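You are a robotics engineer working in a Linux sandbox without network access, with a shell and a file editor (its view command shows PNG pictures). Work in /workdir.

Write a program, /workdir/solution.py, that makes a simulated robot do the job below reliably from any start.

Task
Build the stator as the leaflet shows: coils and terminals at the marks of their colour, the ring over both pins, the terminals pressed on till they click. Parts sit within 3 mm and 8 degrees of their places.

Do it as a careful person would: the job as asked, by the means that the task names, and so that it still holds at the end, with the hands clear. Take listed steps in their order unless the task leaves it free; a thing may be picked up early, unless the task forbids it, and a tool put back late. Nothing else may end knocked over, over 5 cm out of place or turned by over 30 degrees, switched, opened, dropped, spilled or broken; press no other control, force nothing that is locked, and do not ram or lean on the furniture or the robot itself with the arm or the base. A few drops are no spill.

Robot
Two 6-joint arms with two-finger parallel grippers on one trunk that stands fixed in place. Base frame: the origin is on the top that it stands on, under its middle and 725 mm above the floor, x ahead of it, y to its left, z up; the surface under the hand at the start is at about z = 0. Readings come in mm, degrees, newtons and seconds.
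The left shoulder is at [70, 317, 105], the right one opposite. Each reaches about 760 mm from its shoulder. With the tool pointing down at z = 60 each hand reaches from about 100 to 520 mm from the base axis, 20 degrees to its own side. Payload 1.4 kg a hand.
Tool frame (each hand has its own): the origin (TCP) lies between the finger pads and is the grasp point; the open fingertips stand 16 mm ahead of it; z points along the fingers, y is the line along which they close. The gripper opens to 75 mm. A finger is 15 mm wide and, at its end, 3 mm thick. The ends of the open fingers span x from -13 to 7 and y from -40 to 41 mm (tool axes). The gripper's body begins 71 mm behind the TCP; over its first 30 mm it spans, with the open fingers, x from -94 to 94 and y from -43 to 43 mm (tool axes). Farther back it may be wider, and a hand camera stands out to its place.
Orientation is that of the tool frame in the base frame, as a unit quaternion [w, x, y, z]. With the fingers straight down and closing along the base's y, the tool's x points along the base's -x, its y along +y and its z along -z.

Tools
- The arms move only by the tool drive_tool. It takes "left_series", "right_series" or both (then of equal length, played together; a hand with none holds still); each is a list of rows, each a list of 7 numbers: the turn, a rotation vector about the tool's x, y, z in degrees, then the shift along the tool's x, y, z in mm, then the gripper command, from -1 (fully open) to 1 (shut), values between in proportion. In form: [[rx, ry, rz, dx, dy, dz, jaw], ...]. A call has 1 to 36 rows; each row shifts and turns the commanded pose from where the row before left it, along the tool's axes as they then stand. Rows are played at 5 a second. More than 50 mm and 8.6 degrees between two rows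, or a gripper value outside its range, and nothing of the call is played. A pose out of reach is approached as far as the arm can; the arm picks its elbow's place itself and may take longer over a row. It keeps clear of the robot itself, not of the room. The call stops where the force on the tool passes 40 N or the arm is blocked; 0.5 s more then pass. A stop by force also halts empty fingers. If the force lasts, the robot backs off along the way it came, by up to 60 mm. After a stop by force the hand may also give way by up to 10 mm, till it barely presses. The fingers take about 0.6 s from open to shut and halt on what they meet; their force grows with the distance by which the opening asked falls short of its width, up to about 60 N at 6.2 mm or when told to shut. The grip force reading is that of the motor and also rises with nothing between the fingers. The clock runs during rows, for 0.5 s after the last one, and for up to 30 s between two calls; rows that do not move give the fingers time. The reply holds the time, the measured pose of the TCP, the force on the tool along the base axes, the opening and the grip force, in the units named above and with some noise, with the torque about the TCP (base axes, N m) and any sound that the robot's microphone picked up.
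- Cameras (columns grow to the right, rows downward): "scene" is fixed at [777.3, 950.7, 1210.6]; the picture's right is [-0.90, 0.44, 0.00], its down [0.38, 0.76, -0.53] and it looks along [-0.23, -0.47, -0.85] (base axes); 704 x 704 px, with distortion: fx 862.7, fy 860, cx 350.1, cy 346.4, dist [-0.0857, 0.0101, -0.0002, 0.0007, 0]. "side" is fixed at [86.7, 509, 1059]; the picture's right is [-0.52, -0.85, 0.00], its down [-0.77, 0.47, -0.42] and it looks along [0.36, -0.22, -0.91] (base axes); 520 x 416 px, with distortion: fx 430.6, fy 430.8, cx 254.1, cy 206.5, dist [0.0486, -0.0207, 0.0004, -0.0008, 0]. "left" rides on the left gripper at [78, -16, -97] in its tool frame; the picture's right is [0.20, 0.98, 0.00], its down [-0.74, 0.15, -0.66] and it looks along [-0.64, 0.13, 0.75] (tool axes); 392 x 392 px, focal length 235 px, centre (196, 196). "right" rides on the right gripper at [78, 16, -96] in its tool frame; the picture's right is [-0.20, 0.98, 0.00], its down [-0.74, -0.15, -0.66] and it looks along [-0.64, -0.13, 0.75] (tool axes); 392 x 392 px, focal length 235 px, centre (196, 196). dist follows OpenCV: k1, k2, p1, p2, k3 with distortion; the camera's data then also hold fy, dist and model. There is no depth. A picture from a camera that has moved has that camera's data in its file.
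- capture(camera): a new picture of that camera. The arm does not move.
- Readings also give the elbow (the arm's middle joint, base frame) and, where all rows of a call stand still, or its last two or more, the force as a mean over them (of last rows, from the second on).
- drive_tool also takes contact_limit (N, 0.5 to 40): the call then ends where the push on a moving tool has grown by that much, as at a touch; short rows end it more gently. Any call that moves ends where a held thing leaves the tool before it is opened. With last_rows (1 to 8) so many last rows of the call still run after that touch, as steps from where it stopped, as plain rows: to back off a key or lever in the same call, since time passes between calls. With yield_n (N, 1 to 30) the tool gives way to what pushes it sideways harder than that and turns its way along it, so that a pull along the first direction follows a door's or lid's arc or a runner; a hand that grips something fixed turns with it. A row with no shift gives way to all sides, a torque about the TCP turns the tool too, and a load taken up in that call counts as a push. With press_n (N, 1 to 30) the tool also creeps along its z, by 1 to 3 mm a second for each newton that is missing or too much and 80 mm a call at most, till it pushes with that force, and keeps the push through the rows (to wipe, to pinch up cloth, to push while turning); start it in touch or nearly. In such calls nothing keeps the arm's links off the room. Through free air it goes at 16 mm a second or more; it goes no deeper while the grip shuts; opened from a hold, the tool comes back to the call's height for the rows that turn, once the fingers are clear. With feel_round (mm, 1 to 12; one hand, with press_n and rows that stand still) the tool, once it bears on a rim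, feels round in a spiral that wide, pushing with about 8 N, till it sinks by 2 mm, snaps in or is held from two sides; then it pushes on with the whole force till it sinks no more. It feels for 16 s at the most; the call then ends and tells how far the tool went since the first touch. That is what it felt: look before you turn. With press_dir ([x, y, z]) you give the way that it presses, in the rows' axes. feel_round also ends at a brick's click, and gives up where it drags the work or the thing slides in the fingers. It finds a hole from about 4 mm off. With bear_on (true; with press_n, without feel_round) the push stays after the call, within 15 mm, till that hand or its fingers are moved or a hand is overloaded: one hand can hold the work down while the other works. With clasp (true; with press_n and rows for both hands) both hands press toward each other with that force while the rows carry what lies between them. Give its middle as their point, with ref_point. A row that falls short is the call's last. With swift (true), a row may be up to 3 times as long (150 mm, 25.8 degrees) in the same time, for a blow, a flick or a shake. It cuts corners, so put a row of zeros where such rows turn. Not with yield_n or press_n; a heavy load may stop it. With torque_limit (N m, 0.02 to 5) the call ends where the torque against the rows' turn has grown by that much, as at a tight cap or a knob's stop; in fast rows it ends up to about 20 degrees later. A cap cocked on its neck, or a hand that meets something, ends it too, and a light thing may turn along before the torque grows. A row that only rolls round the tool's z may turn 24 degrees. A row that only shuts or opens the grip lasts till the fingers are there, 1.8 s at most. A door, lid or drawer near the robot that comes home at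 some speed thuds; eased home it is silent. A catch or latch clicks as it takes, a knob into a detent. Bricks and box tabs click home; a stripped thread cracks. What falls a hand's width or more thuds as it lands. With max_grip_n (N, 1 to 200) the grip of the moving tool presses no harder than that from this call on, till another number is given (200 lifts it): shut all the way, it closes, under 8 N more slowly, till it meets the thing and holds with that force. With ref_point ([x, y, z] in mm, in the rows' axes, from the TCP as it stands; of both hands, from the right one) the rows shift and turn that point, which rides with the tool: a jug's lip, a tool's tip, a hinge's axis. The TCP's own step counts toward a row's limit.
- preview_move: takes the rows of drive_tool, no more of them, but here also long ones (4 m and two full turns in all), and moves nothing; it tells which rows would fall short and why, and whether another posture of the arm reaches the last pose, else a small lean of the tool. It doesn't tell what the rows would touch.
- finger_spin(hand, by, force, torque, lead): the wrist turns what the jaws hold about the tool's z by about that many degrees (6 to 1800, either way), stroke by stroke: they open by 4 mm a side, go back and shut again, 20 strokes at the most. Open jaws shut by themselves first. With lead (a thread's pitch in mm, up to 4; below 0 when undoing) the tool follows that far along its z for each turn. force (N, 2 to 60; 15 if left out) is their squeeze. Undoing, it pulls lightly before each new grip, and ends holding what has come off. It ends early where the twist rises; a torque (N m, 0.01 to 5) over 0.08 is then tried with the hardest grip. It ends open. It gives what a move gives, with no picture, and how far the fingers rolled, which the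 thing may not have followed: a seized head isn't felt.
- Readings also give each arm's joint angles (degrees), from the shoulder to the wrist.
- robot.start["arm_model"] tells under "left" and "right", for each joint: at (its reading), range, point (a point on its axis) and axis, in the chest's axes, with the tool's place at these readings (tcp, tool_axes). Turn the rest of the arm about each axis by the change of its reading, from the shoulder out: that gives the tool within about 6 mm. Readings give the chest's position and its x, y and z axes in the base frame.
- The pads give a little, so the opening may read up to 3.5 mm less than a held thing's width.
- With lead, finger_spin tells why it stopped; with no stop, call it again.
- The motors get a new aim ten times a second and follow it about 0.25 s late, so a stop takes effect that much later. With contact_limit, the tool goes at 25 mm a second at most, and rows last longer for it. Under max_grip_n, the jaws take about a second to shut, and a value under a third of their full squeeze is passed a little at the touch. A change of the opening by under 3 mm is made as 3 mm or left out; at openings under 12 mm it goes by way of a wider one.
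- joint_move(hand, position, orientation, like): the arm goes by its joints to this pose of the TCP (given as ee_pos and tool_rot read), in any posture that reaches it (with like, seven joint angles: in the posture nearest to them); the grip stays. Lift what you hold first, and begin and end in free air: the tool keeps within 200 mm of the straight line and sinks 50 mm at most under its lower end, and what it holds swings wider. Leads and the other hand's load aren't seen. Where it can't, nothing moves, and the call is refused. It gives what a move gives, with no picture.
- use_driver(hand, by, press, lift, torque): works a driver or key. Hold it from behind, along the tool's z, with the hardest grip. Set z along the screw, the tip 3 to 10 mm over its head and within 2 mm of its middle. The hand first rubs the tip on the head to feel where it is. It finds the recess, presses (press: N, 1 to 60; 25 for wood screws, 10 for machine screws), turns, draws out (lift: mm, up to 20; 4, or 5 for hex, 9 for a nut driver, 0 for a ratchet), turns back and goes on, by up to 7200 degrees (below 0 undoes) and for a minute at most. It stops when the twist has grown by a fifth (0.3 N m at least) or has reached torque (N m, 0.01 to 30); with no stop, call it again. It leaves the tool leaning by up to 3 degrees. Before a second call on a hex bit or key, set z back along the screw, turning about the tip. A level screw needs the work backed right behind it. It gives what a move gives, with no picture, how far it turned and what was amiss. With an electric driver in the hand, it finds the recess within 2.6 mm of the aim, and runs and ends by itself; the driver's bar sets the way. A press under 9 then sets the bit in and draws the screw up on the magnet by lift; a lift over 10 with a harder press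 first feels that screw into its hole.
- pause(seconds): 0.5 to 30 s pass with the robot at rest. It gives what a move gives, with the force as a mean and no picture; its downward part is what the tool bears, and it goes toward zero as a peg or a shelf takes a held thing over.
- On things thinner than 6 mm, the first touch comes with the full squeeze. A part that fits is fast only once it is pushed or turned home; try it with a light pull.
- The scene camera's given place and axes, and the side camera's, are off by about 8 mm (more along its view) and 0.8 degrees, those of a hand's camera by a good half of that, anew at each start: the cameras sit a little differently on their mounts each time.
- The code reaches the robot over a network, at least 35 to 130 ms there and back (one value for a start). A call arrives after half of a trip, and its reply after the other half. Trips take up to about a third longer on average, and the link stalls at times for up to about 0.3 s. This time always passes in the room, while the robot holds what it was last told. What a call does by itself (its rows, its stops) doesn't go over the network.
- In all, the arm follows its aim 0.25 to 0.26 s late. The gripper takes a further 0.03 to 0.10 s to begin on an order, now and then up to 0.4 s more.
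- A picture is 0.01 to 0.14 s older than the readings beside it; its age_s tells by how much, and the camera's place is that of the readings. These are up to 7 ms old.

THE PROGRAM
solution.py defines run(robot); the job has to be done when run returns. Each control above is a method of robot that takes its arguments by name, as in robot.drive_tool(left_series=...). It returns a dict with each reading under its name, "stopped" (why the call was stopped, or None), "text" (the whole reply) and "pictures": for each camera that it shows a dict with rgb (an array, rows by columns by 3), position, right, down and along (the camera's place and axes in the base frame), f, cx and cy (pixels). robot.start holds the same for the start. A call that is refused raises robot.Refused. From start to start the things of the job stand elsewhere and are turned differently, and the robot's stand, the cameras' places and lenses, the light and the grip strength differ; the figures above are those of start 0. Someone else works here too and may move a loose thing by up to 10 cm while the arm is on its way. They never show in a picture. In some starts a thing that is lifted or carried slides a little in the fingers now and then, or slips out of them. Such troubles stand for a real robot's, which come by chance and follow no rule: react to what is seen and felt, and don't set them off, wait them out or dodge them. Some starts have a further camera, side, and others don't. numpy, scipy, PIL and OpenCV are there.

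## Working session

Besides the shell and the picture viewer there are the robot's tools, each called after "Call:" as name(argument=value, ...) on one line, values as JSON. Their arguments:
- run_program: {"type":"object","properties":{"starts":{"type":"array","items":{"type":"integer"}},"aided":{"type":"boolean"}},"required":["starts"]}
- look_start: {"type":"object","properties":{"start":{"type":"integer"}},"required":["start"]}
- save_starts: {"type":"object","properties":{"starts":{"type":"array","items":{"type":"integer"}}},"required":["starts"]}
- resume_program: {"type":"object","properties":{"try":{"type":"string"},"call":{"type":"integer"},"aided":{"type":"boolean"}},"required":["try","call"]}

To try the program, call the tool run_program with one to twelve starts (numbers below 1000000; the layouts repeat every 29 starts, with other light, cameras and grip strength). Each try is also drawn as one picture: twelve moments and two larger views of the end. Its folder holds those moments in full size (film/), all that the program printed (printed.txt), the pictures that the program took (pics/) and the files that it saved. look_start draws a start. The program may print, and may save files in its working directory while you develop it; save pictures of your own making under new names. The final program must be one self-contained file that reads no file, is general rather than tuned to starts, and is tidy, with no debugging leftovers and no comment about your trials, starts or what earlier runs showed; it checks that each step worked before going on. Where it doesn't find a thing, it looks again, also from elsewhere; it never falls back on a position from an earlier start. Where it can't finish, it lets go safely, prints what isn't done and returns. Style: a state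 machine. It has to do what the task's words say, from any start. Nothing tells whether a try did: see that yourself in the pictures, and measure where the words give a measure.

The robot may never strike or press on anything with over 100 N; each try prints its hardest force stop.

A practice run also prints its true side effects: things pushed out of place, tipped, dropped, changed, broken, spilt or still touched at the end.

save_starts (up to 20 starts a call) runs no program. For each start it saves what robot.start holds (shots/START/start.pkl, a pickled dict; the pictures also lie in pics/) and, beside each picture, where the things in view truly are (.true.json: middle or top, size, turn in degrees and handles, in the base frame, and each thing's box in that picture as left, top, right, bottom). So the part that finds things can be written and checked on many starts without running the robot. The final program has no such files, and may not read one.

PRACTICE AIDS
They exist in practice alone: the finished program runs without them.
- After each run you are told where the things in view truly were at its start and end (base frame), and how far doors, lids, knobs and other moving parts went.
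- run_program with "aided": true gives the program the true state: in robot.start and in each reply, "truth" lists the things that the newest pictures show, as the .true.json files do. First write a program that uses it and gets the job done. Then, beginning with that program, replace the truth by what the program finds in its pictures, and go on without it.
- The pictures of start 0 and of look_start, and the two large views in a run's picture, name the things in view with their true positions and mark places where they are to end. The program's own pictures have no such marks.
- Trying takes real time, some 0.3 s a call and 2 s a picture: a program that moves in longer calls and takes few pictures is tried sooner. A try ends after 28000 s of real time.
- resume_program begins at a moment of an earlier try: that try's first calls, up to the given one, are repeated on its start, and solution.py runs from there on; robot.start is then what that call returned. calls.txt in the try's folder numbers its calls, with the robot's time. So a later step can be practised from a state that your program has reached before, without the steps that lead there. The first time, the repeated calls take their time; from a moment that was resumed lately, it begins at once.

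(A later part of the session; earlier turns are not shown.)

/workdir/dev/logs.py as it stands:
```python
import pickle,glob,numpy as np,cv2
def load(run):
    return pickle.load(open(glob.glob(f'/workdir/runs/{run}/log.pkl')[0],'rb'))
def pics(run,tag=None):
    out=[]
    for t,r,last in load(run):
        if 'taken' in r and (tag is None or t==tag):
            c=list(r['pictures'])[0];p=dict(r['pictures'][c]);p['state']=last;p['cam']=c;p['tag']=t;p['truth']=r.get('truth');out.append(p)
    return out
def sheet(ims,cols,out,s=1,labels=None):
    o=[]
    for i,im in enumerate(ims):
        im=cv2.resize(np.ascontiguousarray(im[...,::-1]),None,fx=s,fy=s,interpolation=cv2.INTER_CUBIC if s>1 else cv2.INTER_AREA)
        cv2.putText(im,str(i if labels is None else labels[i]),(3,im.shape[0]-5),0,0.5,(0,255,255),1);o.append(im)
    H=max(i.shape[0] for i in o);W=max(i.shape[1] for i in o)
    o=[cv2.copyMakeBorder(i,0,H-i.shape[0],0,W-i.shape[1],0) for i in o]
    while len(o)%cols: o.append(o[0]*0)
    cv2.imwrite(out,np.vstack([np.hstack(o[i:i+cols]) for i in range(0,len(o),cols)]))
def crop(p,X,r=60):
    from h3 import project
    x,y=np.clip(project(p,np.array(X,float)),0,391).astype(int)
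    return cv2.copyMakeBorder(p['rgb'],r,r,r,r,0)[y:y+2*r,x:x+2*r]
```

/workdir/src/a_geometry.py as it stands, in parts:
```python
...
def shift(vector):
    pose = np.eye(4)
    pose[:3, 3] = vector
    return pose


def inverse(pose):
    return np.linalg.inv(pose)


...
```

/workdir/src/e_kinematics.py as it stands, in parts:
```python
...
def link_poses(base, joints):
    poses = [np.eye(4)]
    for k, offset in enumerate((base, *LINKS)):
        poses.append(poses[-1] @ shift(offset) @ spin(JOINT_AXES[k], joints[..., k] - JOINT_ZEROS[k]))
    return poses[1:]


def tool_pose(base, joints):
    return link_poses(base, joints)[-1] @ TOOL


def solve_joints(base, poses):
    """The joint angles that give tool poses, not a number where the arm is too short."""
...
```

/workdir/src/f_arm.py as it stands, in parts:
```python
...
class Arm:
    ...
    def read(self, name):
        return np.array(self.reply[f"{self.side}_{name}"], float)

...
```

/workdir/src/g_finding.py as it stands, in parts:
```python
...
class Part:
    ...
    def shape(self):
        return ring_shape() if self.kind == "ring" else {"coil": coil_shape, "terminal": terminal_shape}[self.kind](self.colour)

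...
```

View /workdir/v/a.png

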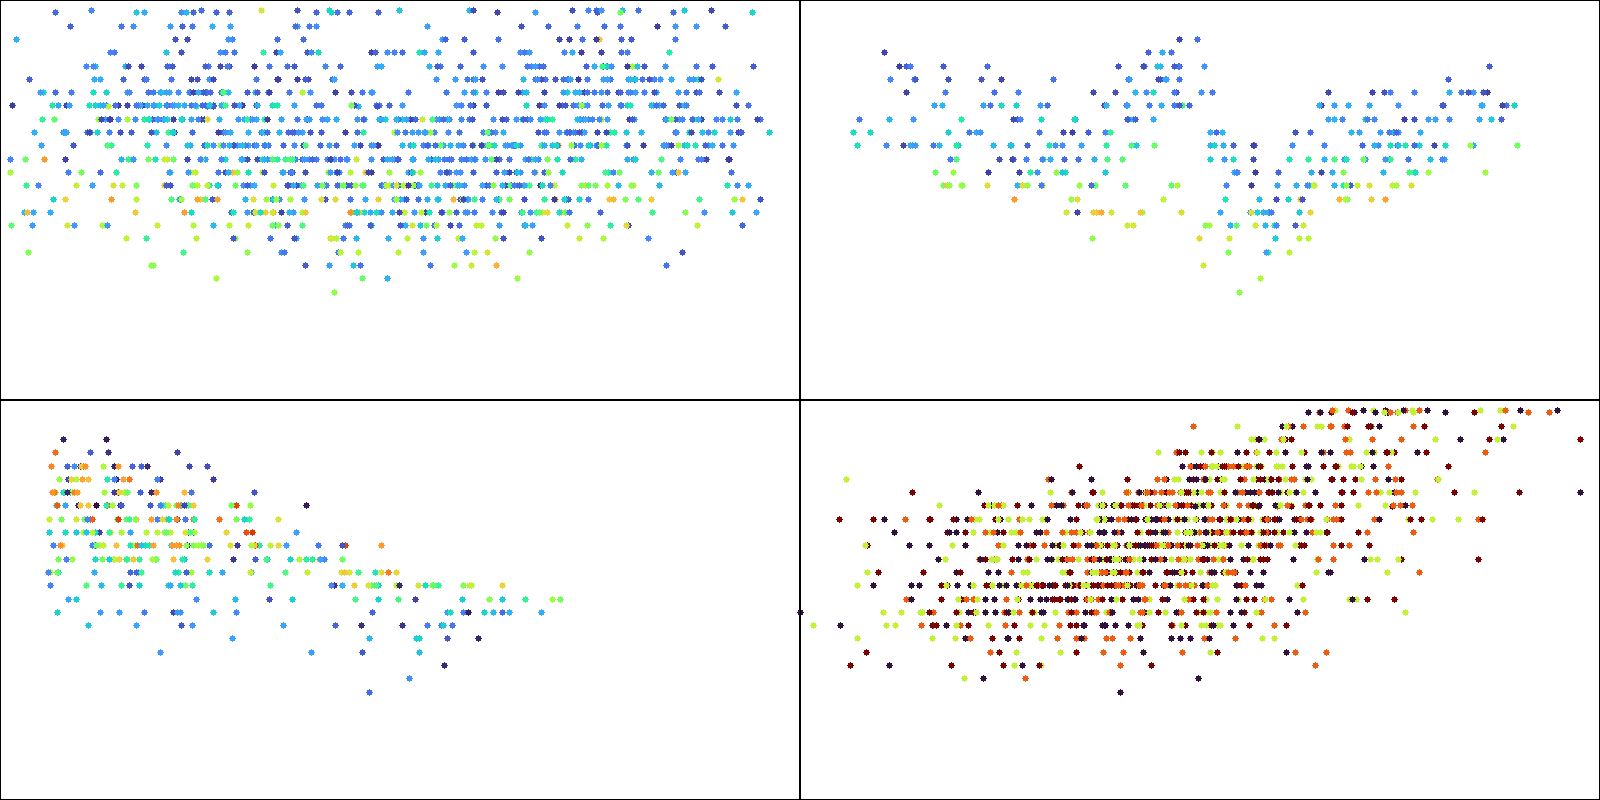

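```bash
cd /workdir/dev; cat > b2.py <<'E'
from b1 import *
base=np.array([0,0,105.])
def prep(s,J):
    J=np.array(J)*np.where(np.array(s)[:,None]>0,1,[-1,1,1,1,-1,-1]);L=link_poses(base,J);H=L[-1]@TOOL
    return np.array([H,inverse(L[0])@H,inverse(L[1])@H,inverse(L[2])@H])
TB=prep([b[0] for b in B],[(b[2]+b[3])/2 for b in B]);TF=prep([f[0] for f in FREE],[f[2] for f in FREE])
S_=np.array([b[0] for b in B]);jaw=np.array([b[1] for b in B])
FR=[0,0,1,2,3]
BOX0=np.array([[0,0,0,36,100,20],[0,0,30,36,36,30],[15,0,-10,35,35,45],[0,0,130,25,30,150],[120,0,45,130,25,25]],float)
def depths(T,sp,bx,fr=FR):
    out=[]
    for f,b in zip(fr,bx):
        p=np.einsum('nij,kj->nki',T[f][:,:3,:3],sp[:,:3])+T[f][:,None,:3,3]
        q=abs(p-b[:3])-b[3:];out.append(sp[:,3]-norm(q.clip(0),axis=-1)-q.max(-1).clip(None,0))
    return np.array(out)
def fit(sp,bx,it=40):
    n=len(sp);x0=np.r_[sp.ravel(),bx.ravel()]
    def f(x):
        sp,bx=x[:4*n].reshape(-1,4),x[4*n:].reshape(-1,6)
        return np.r_[depths(TB,sp,bx).max((0,2)),depths(TF,sp,bx).max((0,2)).clip(0),(x-x0)/25]
    r=least_squares(f,x0,loss='soft_l1',f_scale=3,max_nfev=it);x=r.x
    return x[:4*n].reshape(-1,4),x[4*n:].reshape(-1,6),r.fun[:TB.shape[1]],r.cost
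if __name__=='__main__':
    sp=np.array([[78,-16,-97,30],[45,-8,-115,20],[0,35,-80,25],[0,-35,-80,25],[-80,35,-80,25],[-80,-35,-80,25],[0,38,0,15],[0,-38,0,15],[-44,0,-150,45],[-10,50,-55,20],[-10,-50,-55,20]],float);bx=BOX0
    for k in range(3):
        sp,bx,res,c=fit(sp,bx,25);print(c,np.percentile(res,[1,5,25,50,75,95,99]),flush=True)
    d=depths(TB,sp,bx);w=d.transpose(1,0,2).reshape(len(res),-1).argmax(1);cnt=np.bincount(w,minlength=d.shape[0]*d.shape[2]).reshape(d.shape[0],-1)
    print(sp.round());print(bx.round());print(cnt);print([res[jaw==j].mean().round(1) for j in np.unique(jaw)],[res[S_==s].std().round(1) for s in(-1,1)])
    pickle.dump((sp,bx,res),open('b2.pkl','wb'))
E
time python3 b2.py
```

```text
4.277134154956028 [-0.01 -0.01 -0.    0.    0.    0.    0.  ]
0.00021385019948061412 [-0. -0. -0.  0.  0.  0.  0.]
2.426077339023891e-09 [-0. -0. -0.  0.  0.  0.  0.]
[[  91.  -19.  -97.   29.]
 [  46.   -6. -115.   24.]
 [  -2.   32.  -79.   21.]
 [  -0.  -35.  -79.   24.]
 [ -80.   35.  -80.   25.]
 [ -80.  -35.  -80.   25.]
 [   1.   33.  -10.   17.]
 [ -11.  -58.   -6.    3.]
 [ -44.   -0. -166.   74.]
 [  -4.   55.  -47.   25.]
 [  -4.  -51.  -54.   21.]]
[[ -3.  -6.  -0.  30.  87.  20.]
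 [ -0.  -5.  31.  29.  30.  31.]
 [  2.   1. -29.  22.  29.  25.]
 [-17.   3. 128.   8.  26. 152.]
 [118.   0.  65. 128.  25.   5.]]
[[   0    0    0    0    0    0    0    0    0    0    0]
 [   0    0    0    0    0    0    0    0    0    0    0]
 [   0    0    0    0    0    0    0    0    0    0    0]
 [   0    0    0    0    0    0    0    0    1    0    0]
 [   0    0    0    0    0    0    0    0 1250    0    0]]
[np.float64(-0.0), np.float64(0.0), np.float64(-0.0), np.float64(0.0)] [np.float64(0.0), np.float64(0.0)]
real	1m3.152s
user	1m4.566s
sys	0m1.765s
```

```bash
cd /workdir/dev; python3 - <<'E'
s=open('b2.py').read()
s=s.replace("S_=np.array","""def back(b,mm):
    P=tool_pose(base,(b[2]+b[3])/2);d=tool_pose(base,b[2])[:3,3]-tool_pose(base,b[3])[:3,3];return np.nan_to_num(solve_joints(base,shift(mm*d/norm(d))@P))
TE=prep([b[0] for b in B[::2]],[back(b,25) for b in B[::2]])
S_=np.array""",1).replace("(x-x0)/25]","(depths(TE,sp,bx).max((0,2))+10).clip(0),(x-x0)/12]").replace("FR=[0,0,1,2,3]","FR=[0,0,1,2]").replace(",[120,0,45,130,25,25]]","]")
open('b2.py','w').write(s)
E
time python3 b2.py
```

```text
5278.554279981515 [-8.27 -5.6  -2.19 -0.12  1.96  5.22 10.03]
5153.944305333088 [-8.44 -5.61 -2.23 -0.12  1.94  5.19 10.1 ]
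5152.876702501743 [-8.44 -5.62 -2.23 -0.13  1.95  5.19 10.1 ]
[[  85.  -20. -117.   51.]
 [  62.  -18. -113.   57.]
 [ -38.   19.  -61.   79.]
 [  17.  -62.  -62.   28.]
 [ -85.   58.  -52.   41.]
 [ -54.  -12.  -62.   87.]
 [  -1.   37.   -3.   47.]
 [  -0.  -40.    3.   43.]
 [ 128.    3. -184.    1.]
 [  -2.   52.  -60.   49.]
 [  -6.  -45.  -56.   56.]]
[[  1.  -1.  11.   6.  74.  31.]
 [-19.  -9.  32.  29.   5.  32.]
 [  4.  -3.  -2.  24.   3.   9.]
 [ -9.  -1. 135.  16.  -0. 145.]]
[[ 10   4  31   2   5  41 175 127   0  53  57]
 [  1   0   0   0   1   0   3   1   0   2   1]
 [ 80  33  22   5   0  17  43  33   1  89  66]
 [171  17  11   8   0  16  31  10   0  54  30]]
[np.float64(-0.2), np.float64(0.0), np.float64(-0.1), np.float64(-0.1)] [np.float64(3.5), np.float64(3.7)]
real	1m34.934s
user	1m36.837s
sys	0m0.340s
```

```bash
cd /workdir; ls; ls src dev; wc -l src/*.py; ls runs | tail -20
```

```text
dev
pics
runs
shots
solution.py
src
start0
v
dev:
H.pkl
S.py
W.pkl
__pycache__
b1.py
b2.pkl
b2.py
build.py
c1.py
cal1.pkl
cal1.py
cal2.py
cam.py
crop.py
e1.py
ed.py
ends.pkl
ends2.pkl
explib.py
f1.pkl
f1.py
h1.pkl
h1.py
h2.py
h3.py
harness.py
j1.py
kin0.py
lg
logs.py
m1.pkl
m1.py
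m2.pkl
m2.py
m3.py
m4.pkl
m4.py
m5.py
m6.pkl
m6.py
mont.py
mp.py
p1.py
p2.py
pv.py
rec.py
rp.py
st.py
t.py
t1.py
t2.py
t3.py
truth.py
tsh.pkl
viz.py
wrap.py
x.out
x.py
x_oom.py

src:
a_geometry.py
b_shape.py
c_models.py
d_view.py
e_kinematics.py
f_arm.py
g_finding.py
h_world.py
i_planning.py
j_worker.py
k_job.py
    91 src/a_geometry.py
    82 src/b_shape.py
   101 src/c_models.py
   241 src/d_view.py
    67 src/e_kinematics.py
   165 src/f_arm.py
   237 src/g_finding.py
   148 src/h_world.py
   302 src/i_planning.py
   285 src/j_worker.py
   446 src/k_job.py
  2165 total
020_start0
020_start1
020_start3
020_start7
021_start0
021_start1
021_start3
021_start7
022_start3
023_start3
024_start0
024_start1
024_start21
024_start7
025_start1
025_start21
025_start5
025_start7
026_start21
026_start7
```

```bash
cd /workdir; cat src/a_*.py src/b_*.py src/c_*.py src/d_*.py
```

```text
"""Builds the stator: twelve coils into the housing, the ring over its pins, three terminals onto the ring.

Lengths are in mm and angles in degrees. A pose is a 4 x 4 matrix, in the base frame unless said otherwise.
"""
import copy
import heapq
import itertools
import re
from contextlib import suppress
from dataclasses import dataclass, replace
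from functools import cached_property, lru_cache

import cv2
import numpy as np
from scipy.optimize import least_squares
from scipy.spatial import ConvexHull
from scipy.spatial.transform import Rotation

# ---------------------------------------------------------------------------------------------- geometry

X, Y, Z = np.eye(3)
norm = np.linalg.norm


def turn(vector):
    """The pose that turns by a rotation vector."""
    pose = np.eye(4)
    pose[:3, :3] = cv2.Rodrigues(np.radians(np.asarray(vector, float)))[0]
    return pose


def shift(vector):
    pose = np.eye(4)
    pose[:3, 3] = vector
    return pose


def inverse(pose):
    return np.linalg.inv(pose)


def apply(pose, points):
    return np.asarray(points, float) @ pose[:3, :3].T + pose[:3, 3]


def rotation_vector(pose):
    return Rotation.from_matrix(pose[:3, :3]).as_rotvec(degrees=True)


def nudge(pose, step):
    """Shifts a pose by step[:3] and turns it about its own origin by step[3:], both in the outer axes."""
    result = turn(step[3:]) @ pose
    result[:3, 3] = pose[:3, 3] + step[:3]
    return result


def difference(pose, origin):
    """The step that nudges origin into pose."""
    return np.r_[pose[:3, 3] - origin[:3, 3], rotation_vector(pose @ inverse(origin))]


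def between(start, end, share):
    return nudge(start, share * difference(end, start))


def raised(pose, height):
    return shift(height * Z) @ pose


def bearing(vector):
    return np.degrees(np.arctan2(vector[1], vector[0]))


def polar(radius, angle, z=0.0):
    return np.array([radius * np.cos(np.radians(angle)), radius * np.sin(np.radians(angle)), z])


def angle_between(a, b):
    return np.degrees(np.arccos(np.clip(a @ b / norm(a) / norm(b), -1, 1)))


def wrap(angle):
    return (angle + 180) % 360 - 180


def ramp(value, zero, one):
    return np.clip((value - zero) / (one - zero), 0, 1)


def grid(*axes):
    return np.stack(np.meshgrid(*axes), -1).astype(float)
# ---------------------------------------------------------------------------------------------- shapes

RED, YELLOW, BLUE, COPPER, GREY, DARK, BRASS, TABLE, NOTHING = range(9)
COLOURS = {RED: "red", YELLOW: "yellow", BLUE: "blue"}


class Shape:
    """A rigid body made of convex blocks, each given by its corners and its material."""

    def __init__(self, blocks, spacing=1.5):
        self.blocks = [(np.asarray(corners, float), material) for corners, material in blocks]
        self.spacing = spacing
        self.materials = np.array([material for _, material in blocks])
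        self.corners = np.vstack([corners for corners, _ in self.blocks])
        self.radius = norm(self.corners, axis=1).max()
        self.hulls = [ConvexHull(corners) for corners, _ in self.blocks]
        faces = [np.unique(hull.equations.round(4) + 0.0, axis=0) for hull in self.hulls]
        most = max(map(len, faces))
        self.planes = np.array([np.resize(planes, (most, 4)) for planes in faces], np.float32)
        self.middles = np.array([(corners.min(0) + corners.max(0)) / 2 for corners, _ in self.blocks])
        self.radii = np.array([norm(corners - middle, axis=1).max() for (corners, _), middle in zip(self.blocks, self.middles)])

    @cached_property
    def edges(self):
        """Points along the edges that lie in no other block, with the edge's direction, its faces' normals and its material."""
        rows = []
        for (corners, material), hull in zip(self.blocks, self.hulls):
            for face, neighbours in enumerate(hull.neighbors):
                for opposite, other in enumerate(neighbours):
                    normals = hull.equations[[face, other], :3]
                    if other > face and normals[0] @ normals[1] < 0.9999:
                        a, b = corners[np.delete(hull.simplices[face], opposite)]
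                        count = max(1, round(norm(b - a) / self.spacing))
                        rows += [[a + (b - a) * (k + 0.5) / count, (b - a) / norm(b - a), *normals, [material] * 3] for k in range(count)]
        rows = np.array(rows)
        return rows[self.distance(rows[:, 0]) > -0.05]

    def distance(self, points):
        """How far the points lie outside the body at least; below zero inside it."""
        heights = points.astype(np.float32) @ self.planes[..., :3].reshape(-1, 3).T + self.planes[..., 3].ravel()
        return heights.reshape(len(points), *self.planes.shape[:2]).max(2).min(1)

    def cast(self, origin, rays):
        """Range, material and normal where each unit ray first meets the body."""
        ranges, materials, normals = np.full(len(rays), np.inf), np.full(len(rays), NOTHING), np.zeros((len(rays), 3))
        offsets = self.middles - origin
        ray, block = np.nonzero(rays @ offsets.T > np.sqrt(np.maximum((offsets ** 2).sum(1) - self.radii ** 2, 0)))
        planes = self.planes[block]
        slope = np.einsum("nfk,nk->nf", planes[..., :3], rays[ray].astype(np.float32))
        slope[slope == 0] = 1e-9
        crossing = -(self.planes[..., :3] @ origin + self.planes[..., 3]).astype(np.float32)[block] / slope
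        entries = np.where(slope < 0, crossing, -np.inf)
        entry = entries.max(1)
        hits = np.flatnonzero((entry > 0) & (entry < np.where(slope > 0, crossing, np.inf).min(1)))
        hits = hits[np.argsort(-entry[hits])]
        ranges[ray[hits]] = entry[hits]
        materials[ray[hits]] = self.materials[block[hits]]
        normals[ray[hits]] = planes[hits, entries[hits].argmax(1), :3]
        return ranges, materials, normals


def prism(outline, low, high):
    return [[x, y, z] for x, y in outline for z in (low, high)]


def box(x0, x1, y0, y1, z0, z1):
    return prism(itertools.product((x0, x1), (y0, y1)), z0, z1)


def mirrored(outline):
    """An outline together with its mirror image in y; points on the axis are kept once."""
    return [*outline, *((x, -y) for x, y in outline if y)]


def cylinder(radius, low, high, centre=(0, 0), sides=16):
    return prism([polar(radius, 360 * k / sides)[:2] + centre[:2] for k in range(sides)], low, high)


def annulus(inner, outer, low, high, material, sides=36):
    angles = np.linspace(0, 360, sides + 1)
    return [(prism([polar(radius, angle)[:2] for radius in (inner, outer) for angle in pair], low, high), material)
            for pair in zip(angles, angles[1:])]
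# ---------------------------------------------------------------------------------------------- the parts

FLOOR, RIM, COIL_TOP, PIN_TOP, RING_TOP, POST_TOP = 20.0, 59.0, 71.0, 85.0, 82.7, 97.0
SOCKET_DEPTH = 12.0
PINS = (-15, -135)
POSTS = {RED: 50, YELLOW: 90, BLUE: 130}


def slot_colour(slot):
    return slot // 2 % 3


def turned_blocks(angle, blocks):
    return [(apply(turn(angle * Z), corners), material) for corners, material in blocks]


@lru_cache(None)
def housing_shape():
    """Its origin is on the table under its middle; x points to the first red mark."""
    def wall(outline):
        return prism(outline(0), FLOOR, RIM - 0.9) + [[x, y, RIM] for x, y in outline(0.9)], GREY

    def flank(side):
        return wall(lambda cut: [(65.5 + 0.7 * cut, side * (3.9 + cut)), (70.4 + cut, side * (6.4 + 1.3 * cut)), (77.05, side * 8.2),
                                 polar(77.5, side * 15)[:2], polar(65.8 + cut, side * 15)[:2]])

    back = wall(lambda cut: mirrored([(70.4 + cut, 6.4 + 1.3 * cut), (77.05, 8.2), (77.5, 0)]))
    blocks = annulus(30.3, 72, 10, FLOOR, GREY, 24)
    for slot in range(12):
        mark = box(71.9, 76.9, -7.95, 7.95, RIM - 1, RIM + 0.3), slot_colour(slot)
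        blocks += turned_blocks(30 * slot, [flank(1), flank(-1), back, mark])
    return Shape(blocks, 2.5)


@lru_cache(None)
def labels_shape():
    """The marks run on down the housing's outside."""
    return Shape([block for slot in range(12) for block in turned_blocks(30 * slot, [(box(76, 78.5, -9, 9, RIM - 19, RIM - 2), slot_colour(slot))])])


@lru_cache(None)
def pins_shape():
    return Shape([(cylinder(2.4, RIM, PIN_TOP - 2, polar(71.5, angle), 8) + cylinder(1.4, RIM, PIN_TOP, polar(71.5, angle), 8), GREY)
                  for angle in PINS])


@lru_cache(None)
def coil_shape(colour):
    """x points to the dovetail and z to the end with the rib."""
    winding = [[x, y * (half - cut), z * height] for x, half in ((-12.5, 8), (2.1, 12)) for cut, height in ((0, 17), (5, 22.5))
               for y in (-1, 1) for z in (-1, 1)]
    return Shape([(box(-14.5, -12.5, -9.65, 9.65, -25.5, 25.5), colour), (box(2.1, 4.1, -14.4, 14.4, -25.5, 25.5), colour),
                  (box(-12.5, 2.1, -2.75, 2.75, 22.5, 25.5), colour), (winding, COPPER),
                  (box(-17.5, -14.5, -8.9, 8.9, -16, 13.2), GREY),
                  (prism(mirrored([(4.1, 14.7), (10.4, 16.3), (12.5, 3.2)]), -16, 13.2), GREY),
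                  (prism(mirrored([(12.5, 3.2), (17.5, 5.6)]), -16, 13.2), GREY)])


@lru_cache(None)
def ring_shape():
    """Its origin is in the middle of its underside, and its axes are the housing's when it is in place."""
    outside = [polar(7, angle)[:2] + [71.5, 0] for angle in range(-90, 91, 30)] + [(58, y) for y in np.linspace(9.4, -9.4, 5)]
    hole = [polar(3.2, angle)[:2] + [71.5, 0] for angle in range(-90, 270, 30)]
    ear = [(prism([outside[k - 1], outside[k], hole[k - 1], hole[k]], 0, 5.7), GREY) for k in range(12)]
    top = RING_TOP - COIL_TOP
    blocks = annulus(40.1, 62, 0, top, GREY, 48) + [block for angle in PINS for block in turned_blocks(angle, ear)]
    for colour, angle in POSTS.items():
        blocks += [(cylinder(9.25, top - 1, top + 0.4, polar(51, angle)), colour),
                   (cylinder(2.5, top, POST_TOP - COIL_TOP, polar(51, angle), 8), BRASS)]
    return Shape(blocks, 2.0)


@lru_cache(None)
def terminal_shape(colour):
    """z points from the socket's mouth to the brass tip."""
    return Shape([(cylinder(7.6, -14, 7.1, sides=20), colour), (cylinder(2.2, 7.1, 14, sides=8), BRASS),
                  (cylinder(2.8, -14.02, -13, sides=12), BRASS)], 1.2)


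@lru_cache(200)
def finger_shape(width):
    """Both fingers in the tool frame. A level gives z, the front and back x, and the inner and outer y."""
    levels = [(16, 6.5, -5.35, 0, 2.94), (-10, 6.6, -28.4, 0.74, 7.47), (-25, 6.8, -40.5, 1.77, 13.4), (-45, 6.3, -65, 3.2, 22.4)]
    blocks = []
    for side in (-1, 1):
        cuts = [[[x, side * (width / 2 + y), level[0]] for x in level[1:3] for y in level[3:]] for level in levels]
        blocks += [(lower + upper, DARK) for lower, upper in zip(cuts, cuts[1:])]
    return Shape(blocks)


@lru_cache(None)
def gripper_shape():
    """What carries the fingers."""
    return Shape([(box(-94, 8, -46, 46, -101, -66), DARK), (box(-80, 8, -62, 62, -66, -45), DARK)])


@lru_cache(None)
def leaflet_shape(margin=0):
    """Its origin is in the middle of its foot, and x points to the reader."""
    section = ((margin, 0), (margin - 150, 260 + margin), (-190 - margin, 0))
    return Shape([([[x, y, z] for x, z in section for y in (-208 - margin, 208 + margin)], DARK)])
# ---------------------------------------------------------------------------------------------- pictures


class View:
    """A picture with its camera's pose, and the bodies known to stand in it as (shape, pose) pairs."""

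    def __init__(self, picture, pose=None, bodies=()):
        self.rgb = np.asarray(picture["rgb"], np.float32)
        self.focal = np.array([picture["f"], picture.get("fy", picture["f"])])
        self.centre = np.array([picture["cx"], picture["cy"]]) - 0.5
        self.dist = np.array(picture.get("dist", np.zeros(5)), float)
        self.pose = stated_pose(picture) if pose is None else pose
        self.bodies = list(bodies)

    def among(self, bodies):
        """The same view with further bodies in it."""
        view = copy.copy(self)
        view.likeness, view.bodies = self.likeness, self.bodies + list(bodies)
        return view

    def moved(self, motion):
        view = self.among([])
        view.pose, view.bodies = motion @ self.pose, [(shape, motion @ pose) for shape, pose in self.bodies]
        return view

    def project(self, points):
        local = apply(inverse(self.pose), points)
        flat = local[..., :2] / np.maximum(local[..., 2:], 1)
        square = np.minimum((flat ** 2).sum(-1, keepdims=True), 2)
        pixels = flat * (1 + square * (self.dist[0] + square * self.dist[1])) * self.focal + self.centre
        return np.where(local[..., 2:] > 1, pixels, -1e4)

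    def rays(self, pixels):
        bent = flat = (np.asarray(pixels, float) - self.centre) / self.focal
        for _ in range(4 * self.dist.any()):
            square = (flat ** 2).sum(-1, keepdims=True)
            flat = bent / (1 + square * (self.dist[0] + square * self.dist[1]))
        rays = np.concatenate([flat, np.ones_like(flat[..., :1])], -1) @ self.pose[:3, :3].T
        return rays / norm(rays, axis=-1, keepdims=True)

    def at_height(self, pixels, z):
        rays = self.rays(pixels)
        return self.pose[:3, 3] + rays * (z - self.pose[2, 3]) / np.minimum(rays[..., 2:], -1e-3)

    def inside(self, pixels, margin=0):
        return ((pixels >= margin) & (pixels <= np.array(self.rgb.shape[1::-1]) - 1 - margin)).all(-1)

    def cast(self, shape, pose, pixels):
        back = inverse(pose)
        return shape.cast(apply(back, self.pose[:3, 3]), self.rays(pixels) @ back[:3, :3].T)

    def scale(self, point):
        """Pixels to the mm at a point."""
        return self.focal[0] / max(apply(inverse(self.pose), point)[2], 1)

    def free_range(self, pixels):
        """How far each pixel sees before a known body is in the way."""
        ranges, rays = np.full(len(pixels), np.inf), self.rays(pixels)
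        for shape, pose in self.bodies:
            back = inverse(pose)
            eye, local = apply(back, self.pose[:3, 3]), rays @ back[:3, :3].T
            near = np.flatnonzero(norm(np.cross(local, eye), axis=1) < shape.radius)
            if len(near):
                ranges[near] = np.minimum(ranges[near], shape.cast(eye, local[near])[0])
        return ranges

    def uncovered(self, materials=range(NOTHING)):
        """For each pixel, 1 where no known block of these materials lies in it or next to it, else 0."""
        covered = np.zeros(self.rgb.shape[:2], np.uint8)
        for shape, pose in self.bodies:
            for corners, material in shape.blocks:
                pixels = self.project(apply(pose, corners)) if material in materials else np.zeros((0, 2))
                pixels = pixels[pixels[:, 0] != -1e4].clip(-3000, 3000)
                if len(pixels) > 2:
                    cv2.fillConvexPoly(covered, cv2.convexHull(np.int32(pixels.round())), 1)
        return np.float32(1 - cv2.dilate(covered, np.ones((7, 7))))

    def shows(self, points, margin=0):
        """Which points lie in the picture with nothing known before them."""
        pixels = self.project(points)
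        seen = self.inside(pixels, margin)
        seen[seen] = self.free_range(pixels[seen]) > norm(points[seen] - self.pose[:3, 3], axis=1) - 2
        return seen

    @cached_property
    def likeness(self):
        """For each pixel, from 0 to 1, how much it looks like each material."""
        rgb = cv2.GaussianBlur(self.rgb, (0, 0), 0.5)
        hue, _, value = np.moveaxis(cv2.cvtColor(rgb, cv2.COLOR_RGB2HSV), -1, 0)
        colour = (value - rgb.min(-1)) / (value + 12)

        def hues(middle, half, soft):
            return ramp(abs(wrap(hue - middle)), half + soft, half)

        green = ramp(np.log(cv2.GaussianBlur(rgb, (0, 0), 0.8) + 10) @ np.float32([-0.5, 1, -0.5]), 0.05, 0.1) * hues(130, 50, 20)
        usual = np.percentile(value[green > 0.5], 60) if (green > 0.5).sum() > 2000 else 140
        table = green * ramp(value, 0.5 * usual, 0.65 * usual)
        grey = ramp(colour, 0.38, 0.26) * (1 - table)
        return np.stack([hues(-2, 11, 6) * ramp(colour, 0.22, 0.38), hues(50, 9, 6) * ramp(colour, 0.26, 0.42),
                         hues(222, 14, 10) * ramp(colour, 0.18, 0.34), hues(26, 12, 6) * ramp(colour, 0.25, 0.4),
                         grey, grey * ramp(value, 170, 110), hues(42, 18, 10) * ramp(colour, 0.1, 0.25), table,
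                         np.ones_like(hue)], -1).astype(np.float32)


def stated_pose(picture):
    pose = shift(picture["position"])
    pose[:3, :3] = Rotation.from_matrix(np.transpose([picture["right"], picture["down"], picture["along"]])).as_matrix()
    return pose


def sample(image, pixels):
    pixels = np.asarray(pixels, np.float32)
    return cv2.remap(image, pixels[..., 0], pixels[..., 1], cv2.INTER_LINEAR)


def visible_edges(view, shape, pose):
    """The edge points of a shape that the view shows: place, pixel, normal in the picture, material on either side."""
    points, directions, first, second, own = np.moveaxis(shape.edges, 1, 0)
    eye = apply(inverse(pose), view.pose[:3, 3])
    facing = [((eye - points) * normals).sum(1) > 0 for normals in (first, second)]
    keep = ((facing[0] != facing[1]) | (facing[0] & ((first * second).sum(1) < 0.8))) & ~np.isin(own[:, 0], (COPPER, BRASS))
    points, directions = points[keep], directions[keep]
    pixels = view.project(apply(pose, points))
    along = view.project(apply(pose, points + 0.1 * directions)) - pixels
    length = norm(along, axis=1) / 0.1
    keep = view.inside(pixels, 4) & (length > 0.1)
    points, pixels, length = points[keep], pixels[keep], length[keep]
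    normals = along[keep][:, ::-1] * [-10, 10] / length[:, None]
    ranges = norm(points - eye, axis=1)
    slack = 0.02 * ranges
    sides = [view.cast(shape, pose, pixels + side * 0.4 * normals) for side in (-1, 1)]
    (range0, material0, normal0), (range1, material1, normal1) = sides
    nearest = np.minimum(range0, range1)
    keep = (abs(nearest - ranges) < slack) & ((material0 != material1) | ((normal0 * normal1).sum(1) < 0.8)
                                              | (np.maximum(range0, range1) > nearest + 6))
    for side in (-2, 2):
        keep[keep] = view.free_range((pixels + side * normals)[keep]) > (ranges - slack)[keep]
    return points[keep], pixels[keep], normals[keep], np.c_[material0, material1][keep], (length * shape.spacing)[keep]


def measure_edges(view, shape, pose, reach):
    """Finds the picture's edge within reach pixels of each visible edge point: point, normal, place on it, weight."""
    points, pixels, normals, materials, lengths = visible_edges(view, shape, pose)
    if not len(points):
        return points, normals, np.zeros(0), np.zeros(0), 0.0
    steps = np.arange(-reach - 1.5, reach + 1.6, 0.5)
    line = pixels[:, None] + steps[:, None] * normals[:, None]
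    sideways = 0.8 * normals[:, None, ::-1] * [-1, 1]
    profile = sum(sample(view.rgb, line + side * sideways) for side in (-1, 0, 1)) / 3
    slope = norm(profile[:, 2:] - profile[:, :-2], axis=-1)[:, 1:-1]
    looks = np.concatenate([sample(np.ascontiguousarray(view.likeness[..., k:k + 3]), line) for k in (0, 3, 6)], -1)
    index = np.arange(len(points))
    before, after = looks[index, :-6, materials[:, 0]], looks[index, 6:, materials[:, 1]]
    agreement = (0.1 + before) * (0.1 + after)
    for side, (own, beyond) in enumerate(((0, np.s_[6:]), (1, np.s_[:-6]))):
        coloured = (materials[:, own] <= BLUE) & (materials[:, 1 - side] != materials[:, own])
        agreement[coloured] *= 1.1 - 0.8 * looks[index, beyond, materials[:, own]][coloured]
    peaks = (slope[:, 1:-1] >= slope[:, :-2]) & (slope[:, 1:-1] > slope[:, 2:])
    contrast = slope[:, 1:-1] / (profile[:, 3:-3].mean(-1) + 30)
    quality = peaks * agreement * contrast ** 2 / (contrast ** 2 + 0.2 ** 2)
    best = (quality * np.exp(-0.5 * (steps[3:-3] / reach) ** 2)).argmax(1)
    low, middle, high = (slope[index, best + k] for k in range(3))
    offset = steps[3:-3][best] + 0.25 * np.clip((low - high) / np.minimum(low - 2 * middle + high, -1e-3), -1, 1)
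    spans = np.minimum(lengths / 2, 1)
    return points, normals, (pixels * normals).sum(1) + offset, np.minimum(quality[index, best], 1) * spans, spans.sum()


def fit_pose(shots, pose, sigma, reaches=(5, 3, 2, 1.5), prior=None):
    """Refines a pose by the edges in shots, which are (view, shape) pairs; sigma says how far it may lie from prior.

    Returns the pose, the share of the expected edges that were found on it, and their length in pixels.
    """
    prior = pose if prior is None else prior
    stiffness = np.diag(1 / np.asarray(sigma, float) ** 2)
    share = length = 0.0
    for reach in reaches:
        found = [(view, *measure_edges(view, shape, pose, reach)) for view, shape in shots]
        expected = sum(item[-1] for item in found)
        if expected < 5:
            return pose, 0.0, 0.0
        for scale in reach * np.array([0.7, 0.4, 0.3, 0.3]):
            matrix, pull, length = stiffness.copy(), stiffness @ difference(prior, pose), 0.0
            for view, points, normals, places, weights, _ in found:
                world = apply(pose, points)
                local = apply(inverse(view.pose), world)
                errors = places - (view.project(world) * normals).sum(1)
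                scaled = normals * view.focal / local[:, 2:]
                gradient = np.c_[scaled, -(scaled * local[:, :2]).sum(1) / local[:, 2]] @ view.pose[:3, :3].T
                jacobian = np.c_[gradient, np.radians(np.cross(world - pose[:3, 3], gradient))]
                trust = weights / (1 + (errors / scale) ** 2) ** 2 / max(0.7, scale) ** 2
                matrix += jacobian.T @ (jacobian * trust[:, None])
                pull += jacobian.T @ (trust * errors)
                length += weights @ np.exp(-0.5 * (errors / 0.7) ** 2)
            pose = nudge(pose, np.linalg.solve(matrix, pull))
        share = length / expected
    return pose, share, 2 * length


MATERIAL_WEIGHTS = np.array([1, 1, 1, 0.6, 0.4, 0.4, 0.6, 0, 0])


def match(view, shape, poses, reach):
    """Slides a shape's picture about by up to reach mm, for each of several poses at one place.

    Returns (score, pose) pairs, the best first. The score is the area in mm2 that looks as it should.
    """
    place = poses[0][:3, 3]
    scale = min(view.scale(place), 4)
    step = np.clip(shape.radius * scale / 13, 1, 4)
    half, spare = int(1.15 * shape.radius * scale / step) + 1, int(reach * scale / step) + 1
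    middle = view.project(place)
    span = np.arange(-half - spare, half + spare + 1) * step
    window = middle + grid(span, span)
    pixels = window[spare:-spare, spare:-spare]
    clear = view.free_range(window.reshape(-1, 2)).reshape(window.shape[:2]) > norm(place - view.pose[:3, 3]) - 10
    looks = {}
    for material in np.unique(shape.materials):
        likeness = sample(cv2.GaussianBlur(view.likeness[..., material], (0, 0), step / 2.5), window)
        looks[material] = np.float32((2 * likeness - 0.8) * MATERIAL_WEIGHTS[material] * (clear & view.inside(window)))
    found = []
    for pose in poses:
        materials = view.cast(shape, pose, pixels.reshape(-1, 2))[1].reshape(pixels.shape[:2])
        scores = sum(cv2.matchTemplate(look, np.float32(materials == material), cv2.TM_CCORR) for material, look in looks.items())
        row, column = np.unravel_index(scores.argmax(), scores.shape)
        ray = view.rays(middle + step * (np.array([column, row]) - spare))
        offset = place - view.pose[:3, 3]
        distance = offset[2] / ray[2] if ray[2] < -0.4 else norm(offset)
        found.append((scores.max() * (step / scale) ** 2, shift(distance * ray - offset) @ pose))
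    return sorted(found, key=lambda item: -item[0])


def colour_agreement(view, shape, pose):
    """The share of a shape's visible coloured faces that look their colour."""
    span = np.linspace(-1, 1, 61) * 1.15 * shape.radius * view.scale(pose[:3, 3])
    pixels = (view.project(pose[:3, 3]) + grid(span, span)).reshape(-1, 2)
    pixels = pixels[view.inside(pixels)]
    ranges, materials, _ = view.cast(shape, pose, pixels)
    keep = materials <= BLUE
    keep[keep] = view.free_range(pixels[keep]) > ranges[keep] - 2
    columns, rows = pixels[keep].round().astype(int).T
    return view.likeness[rows, columns, materials[keep]].sum() / (keep.sum() + 3)
```

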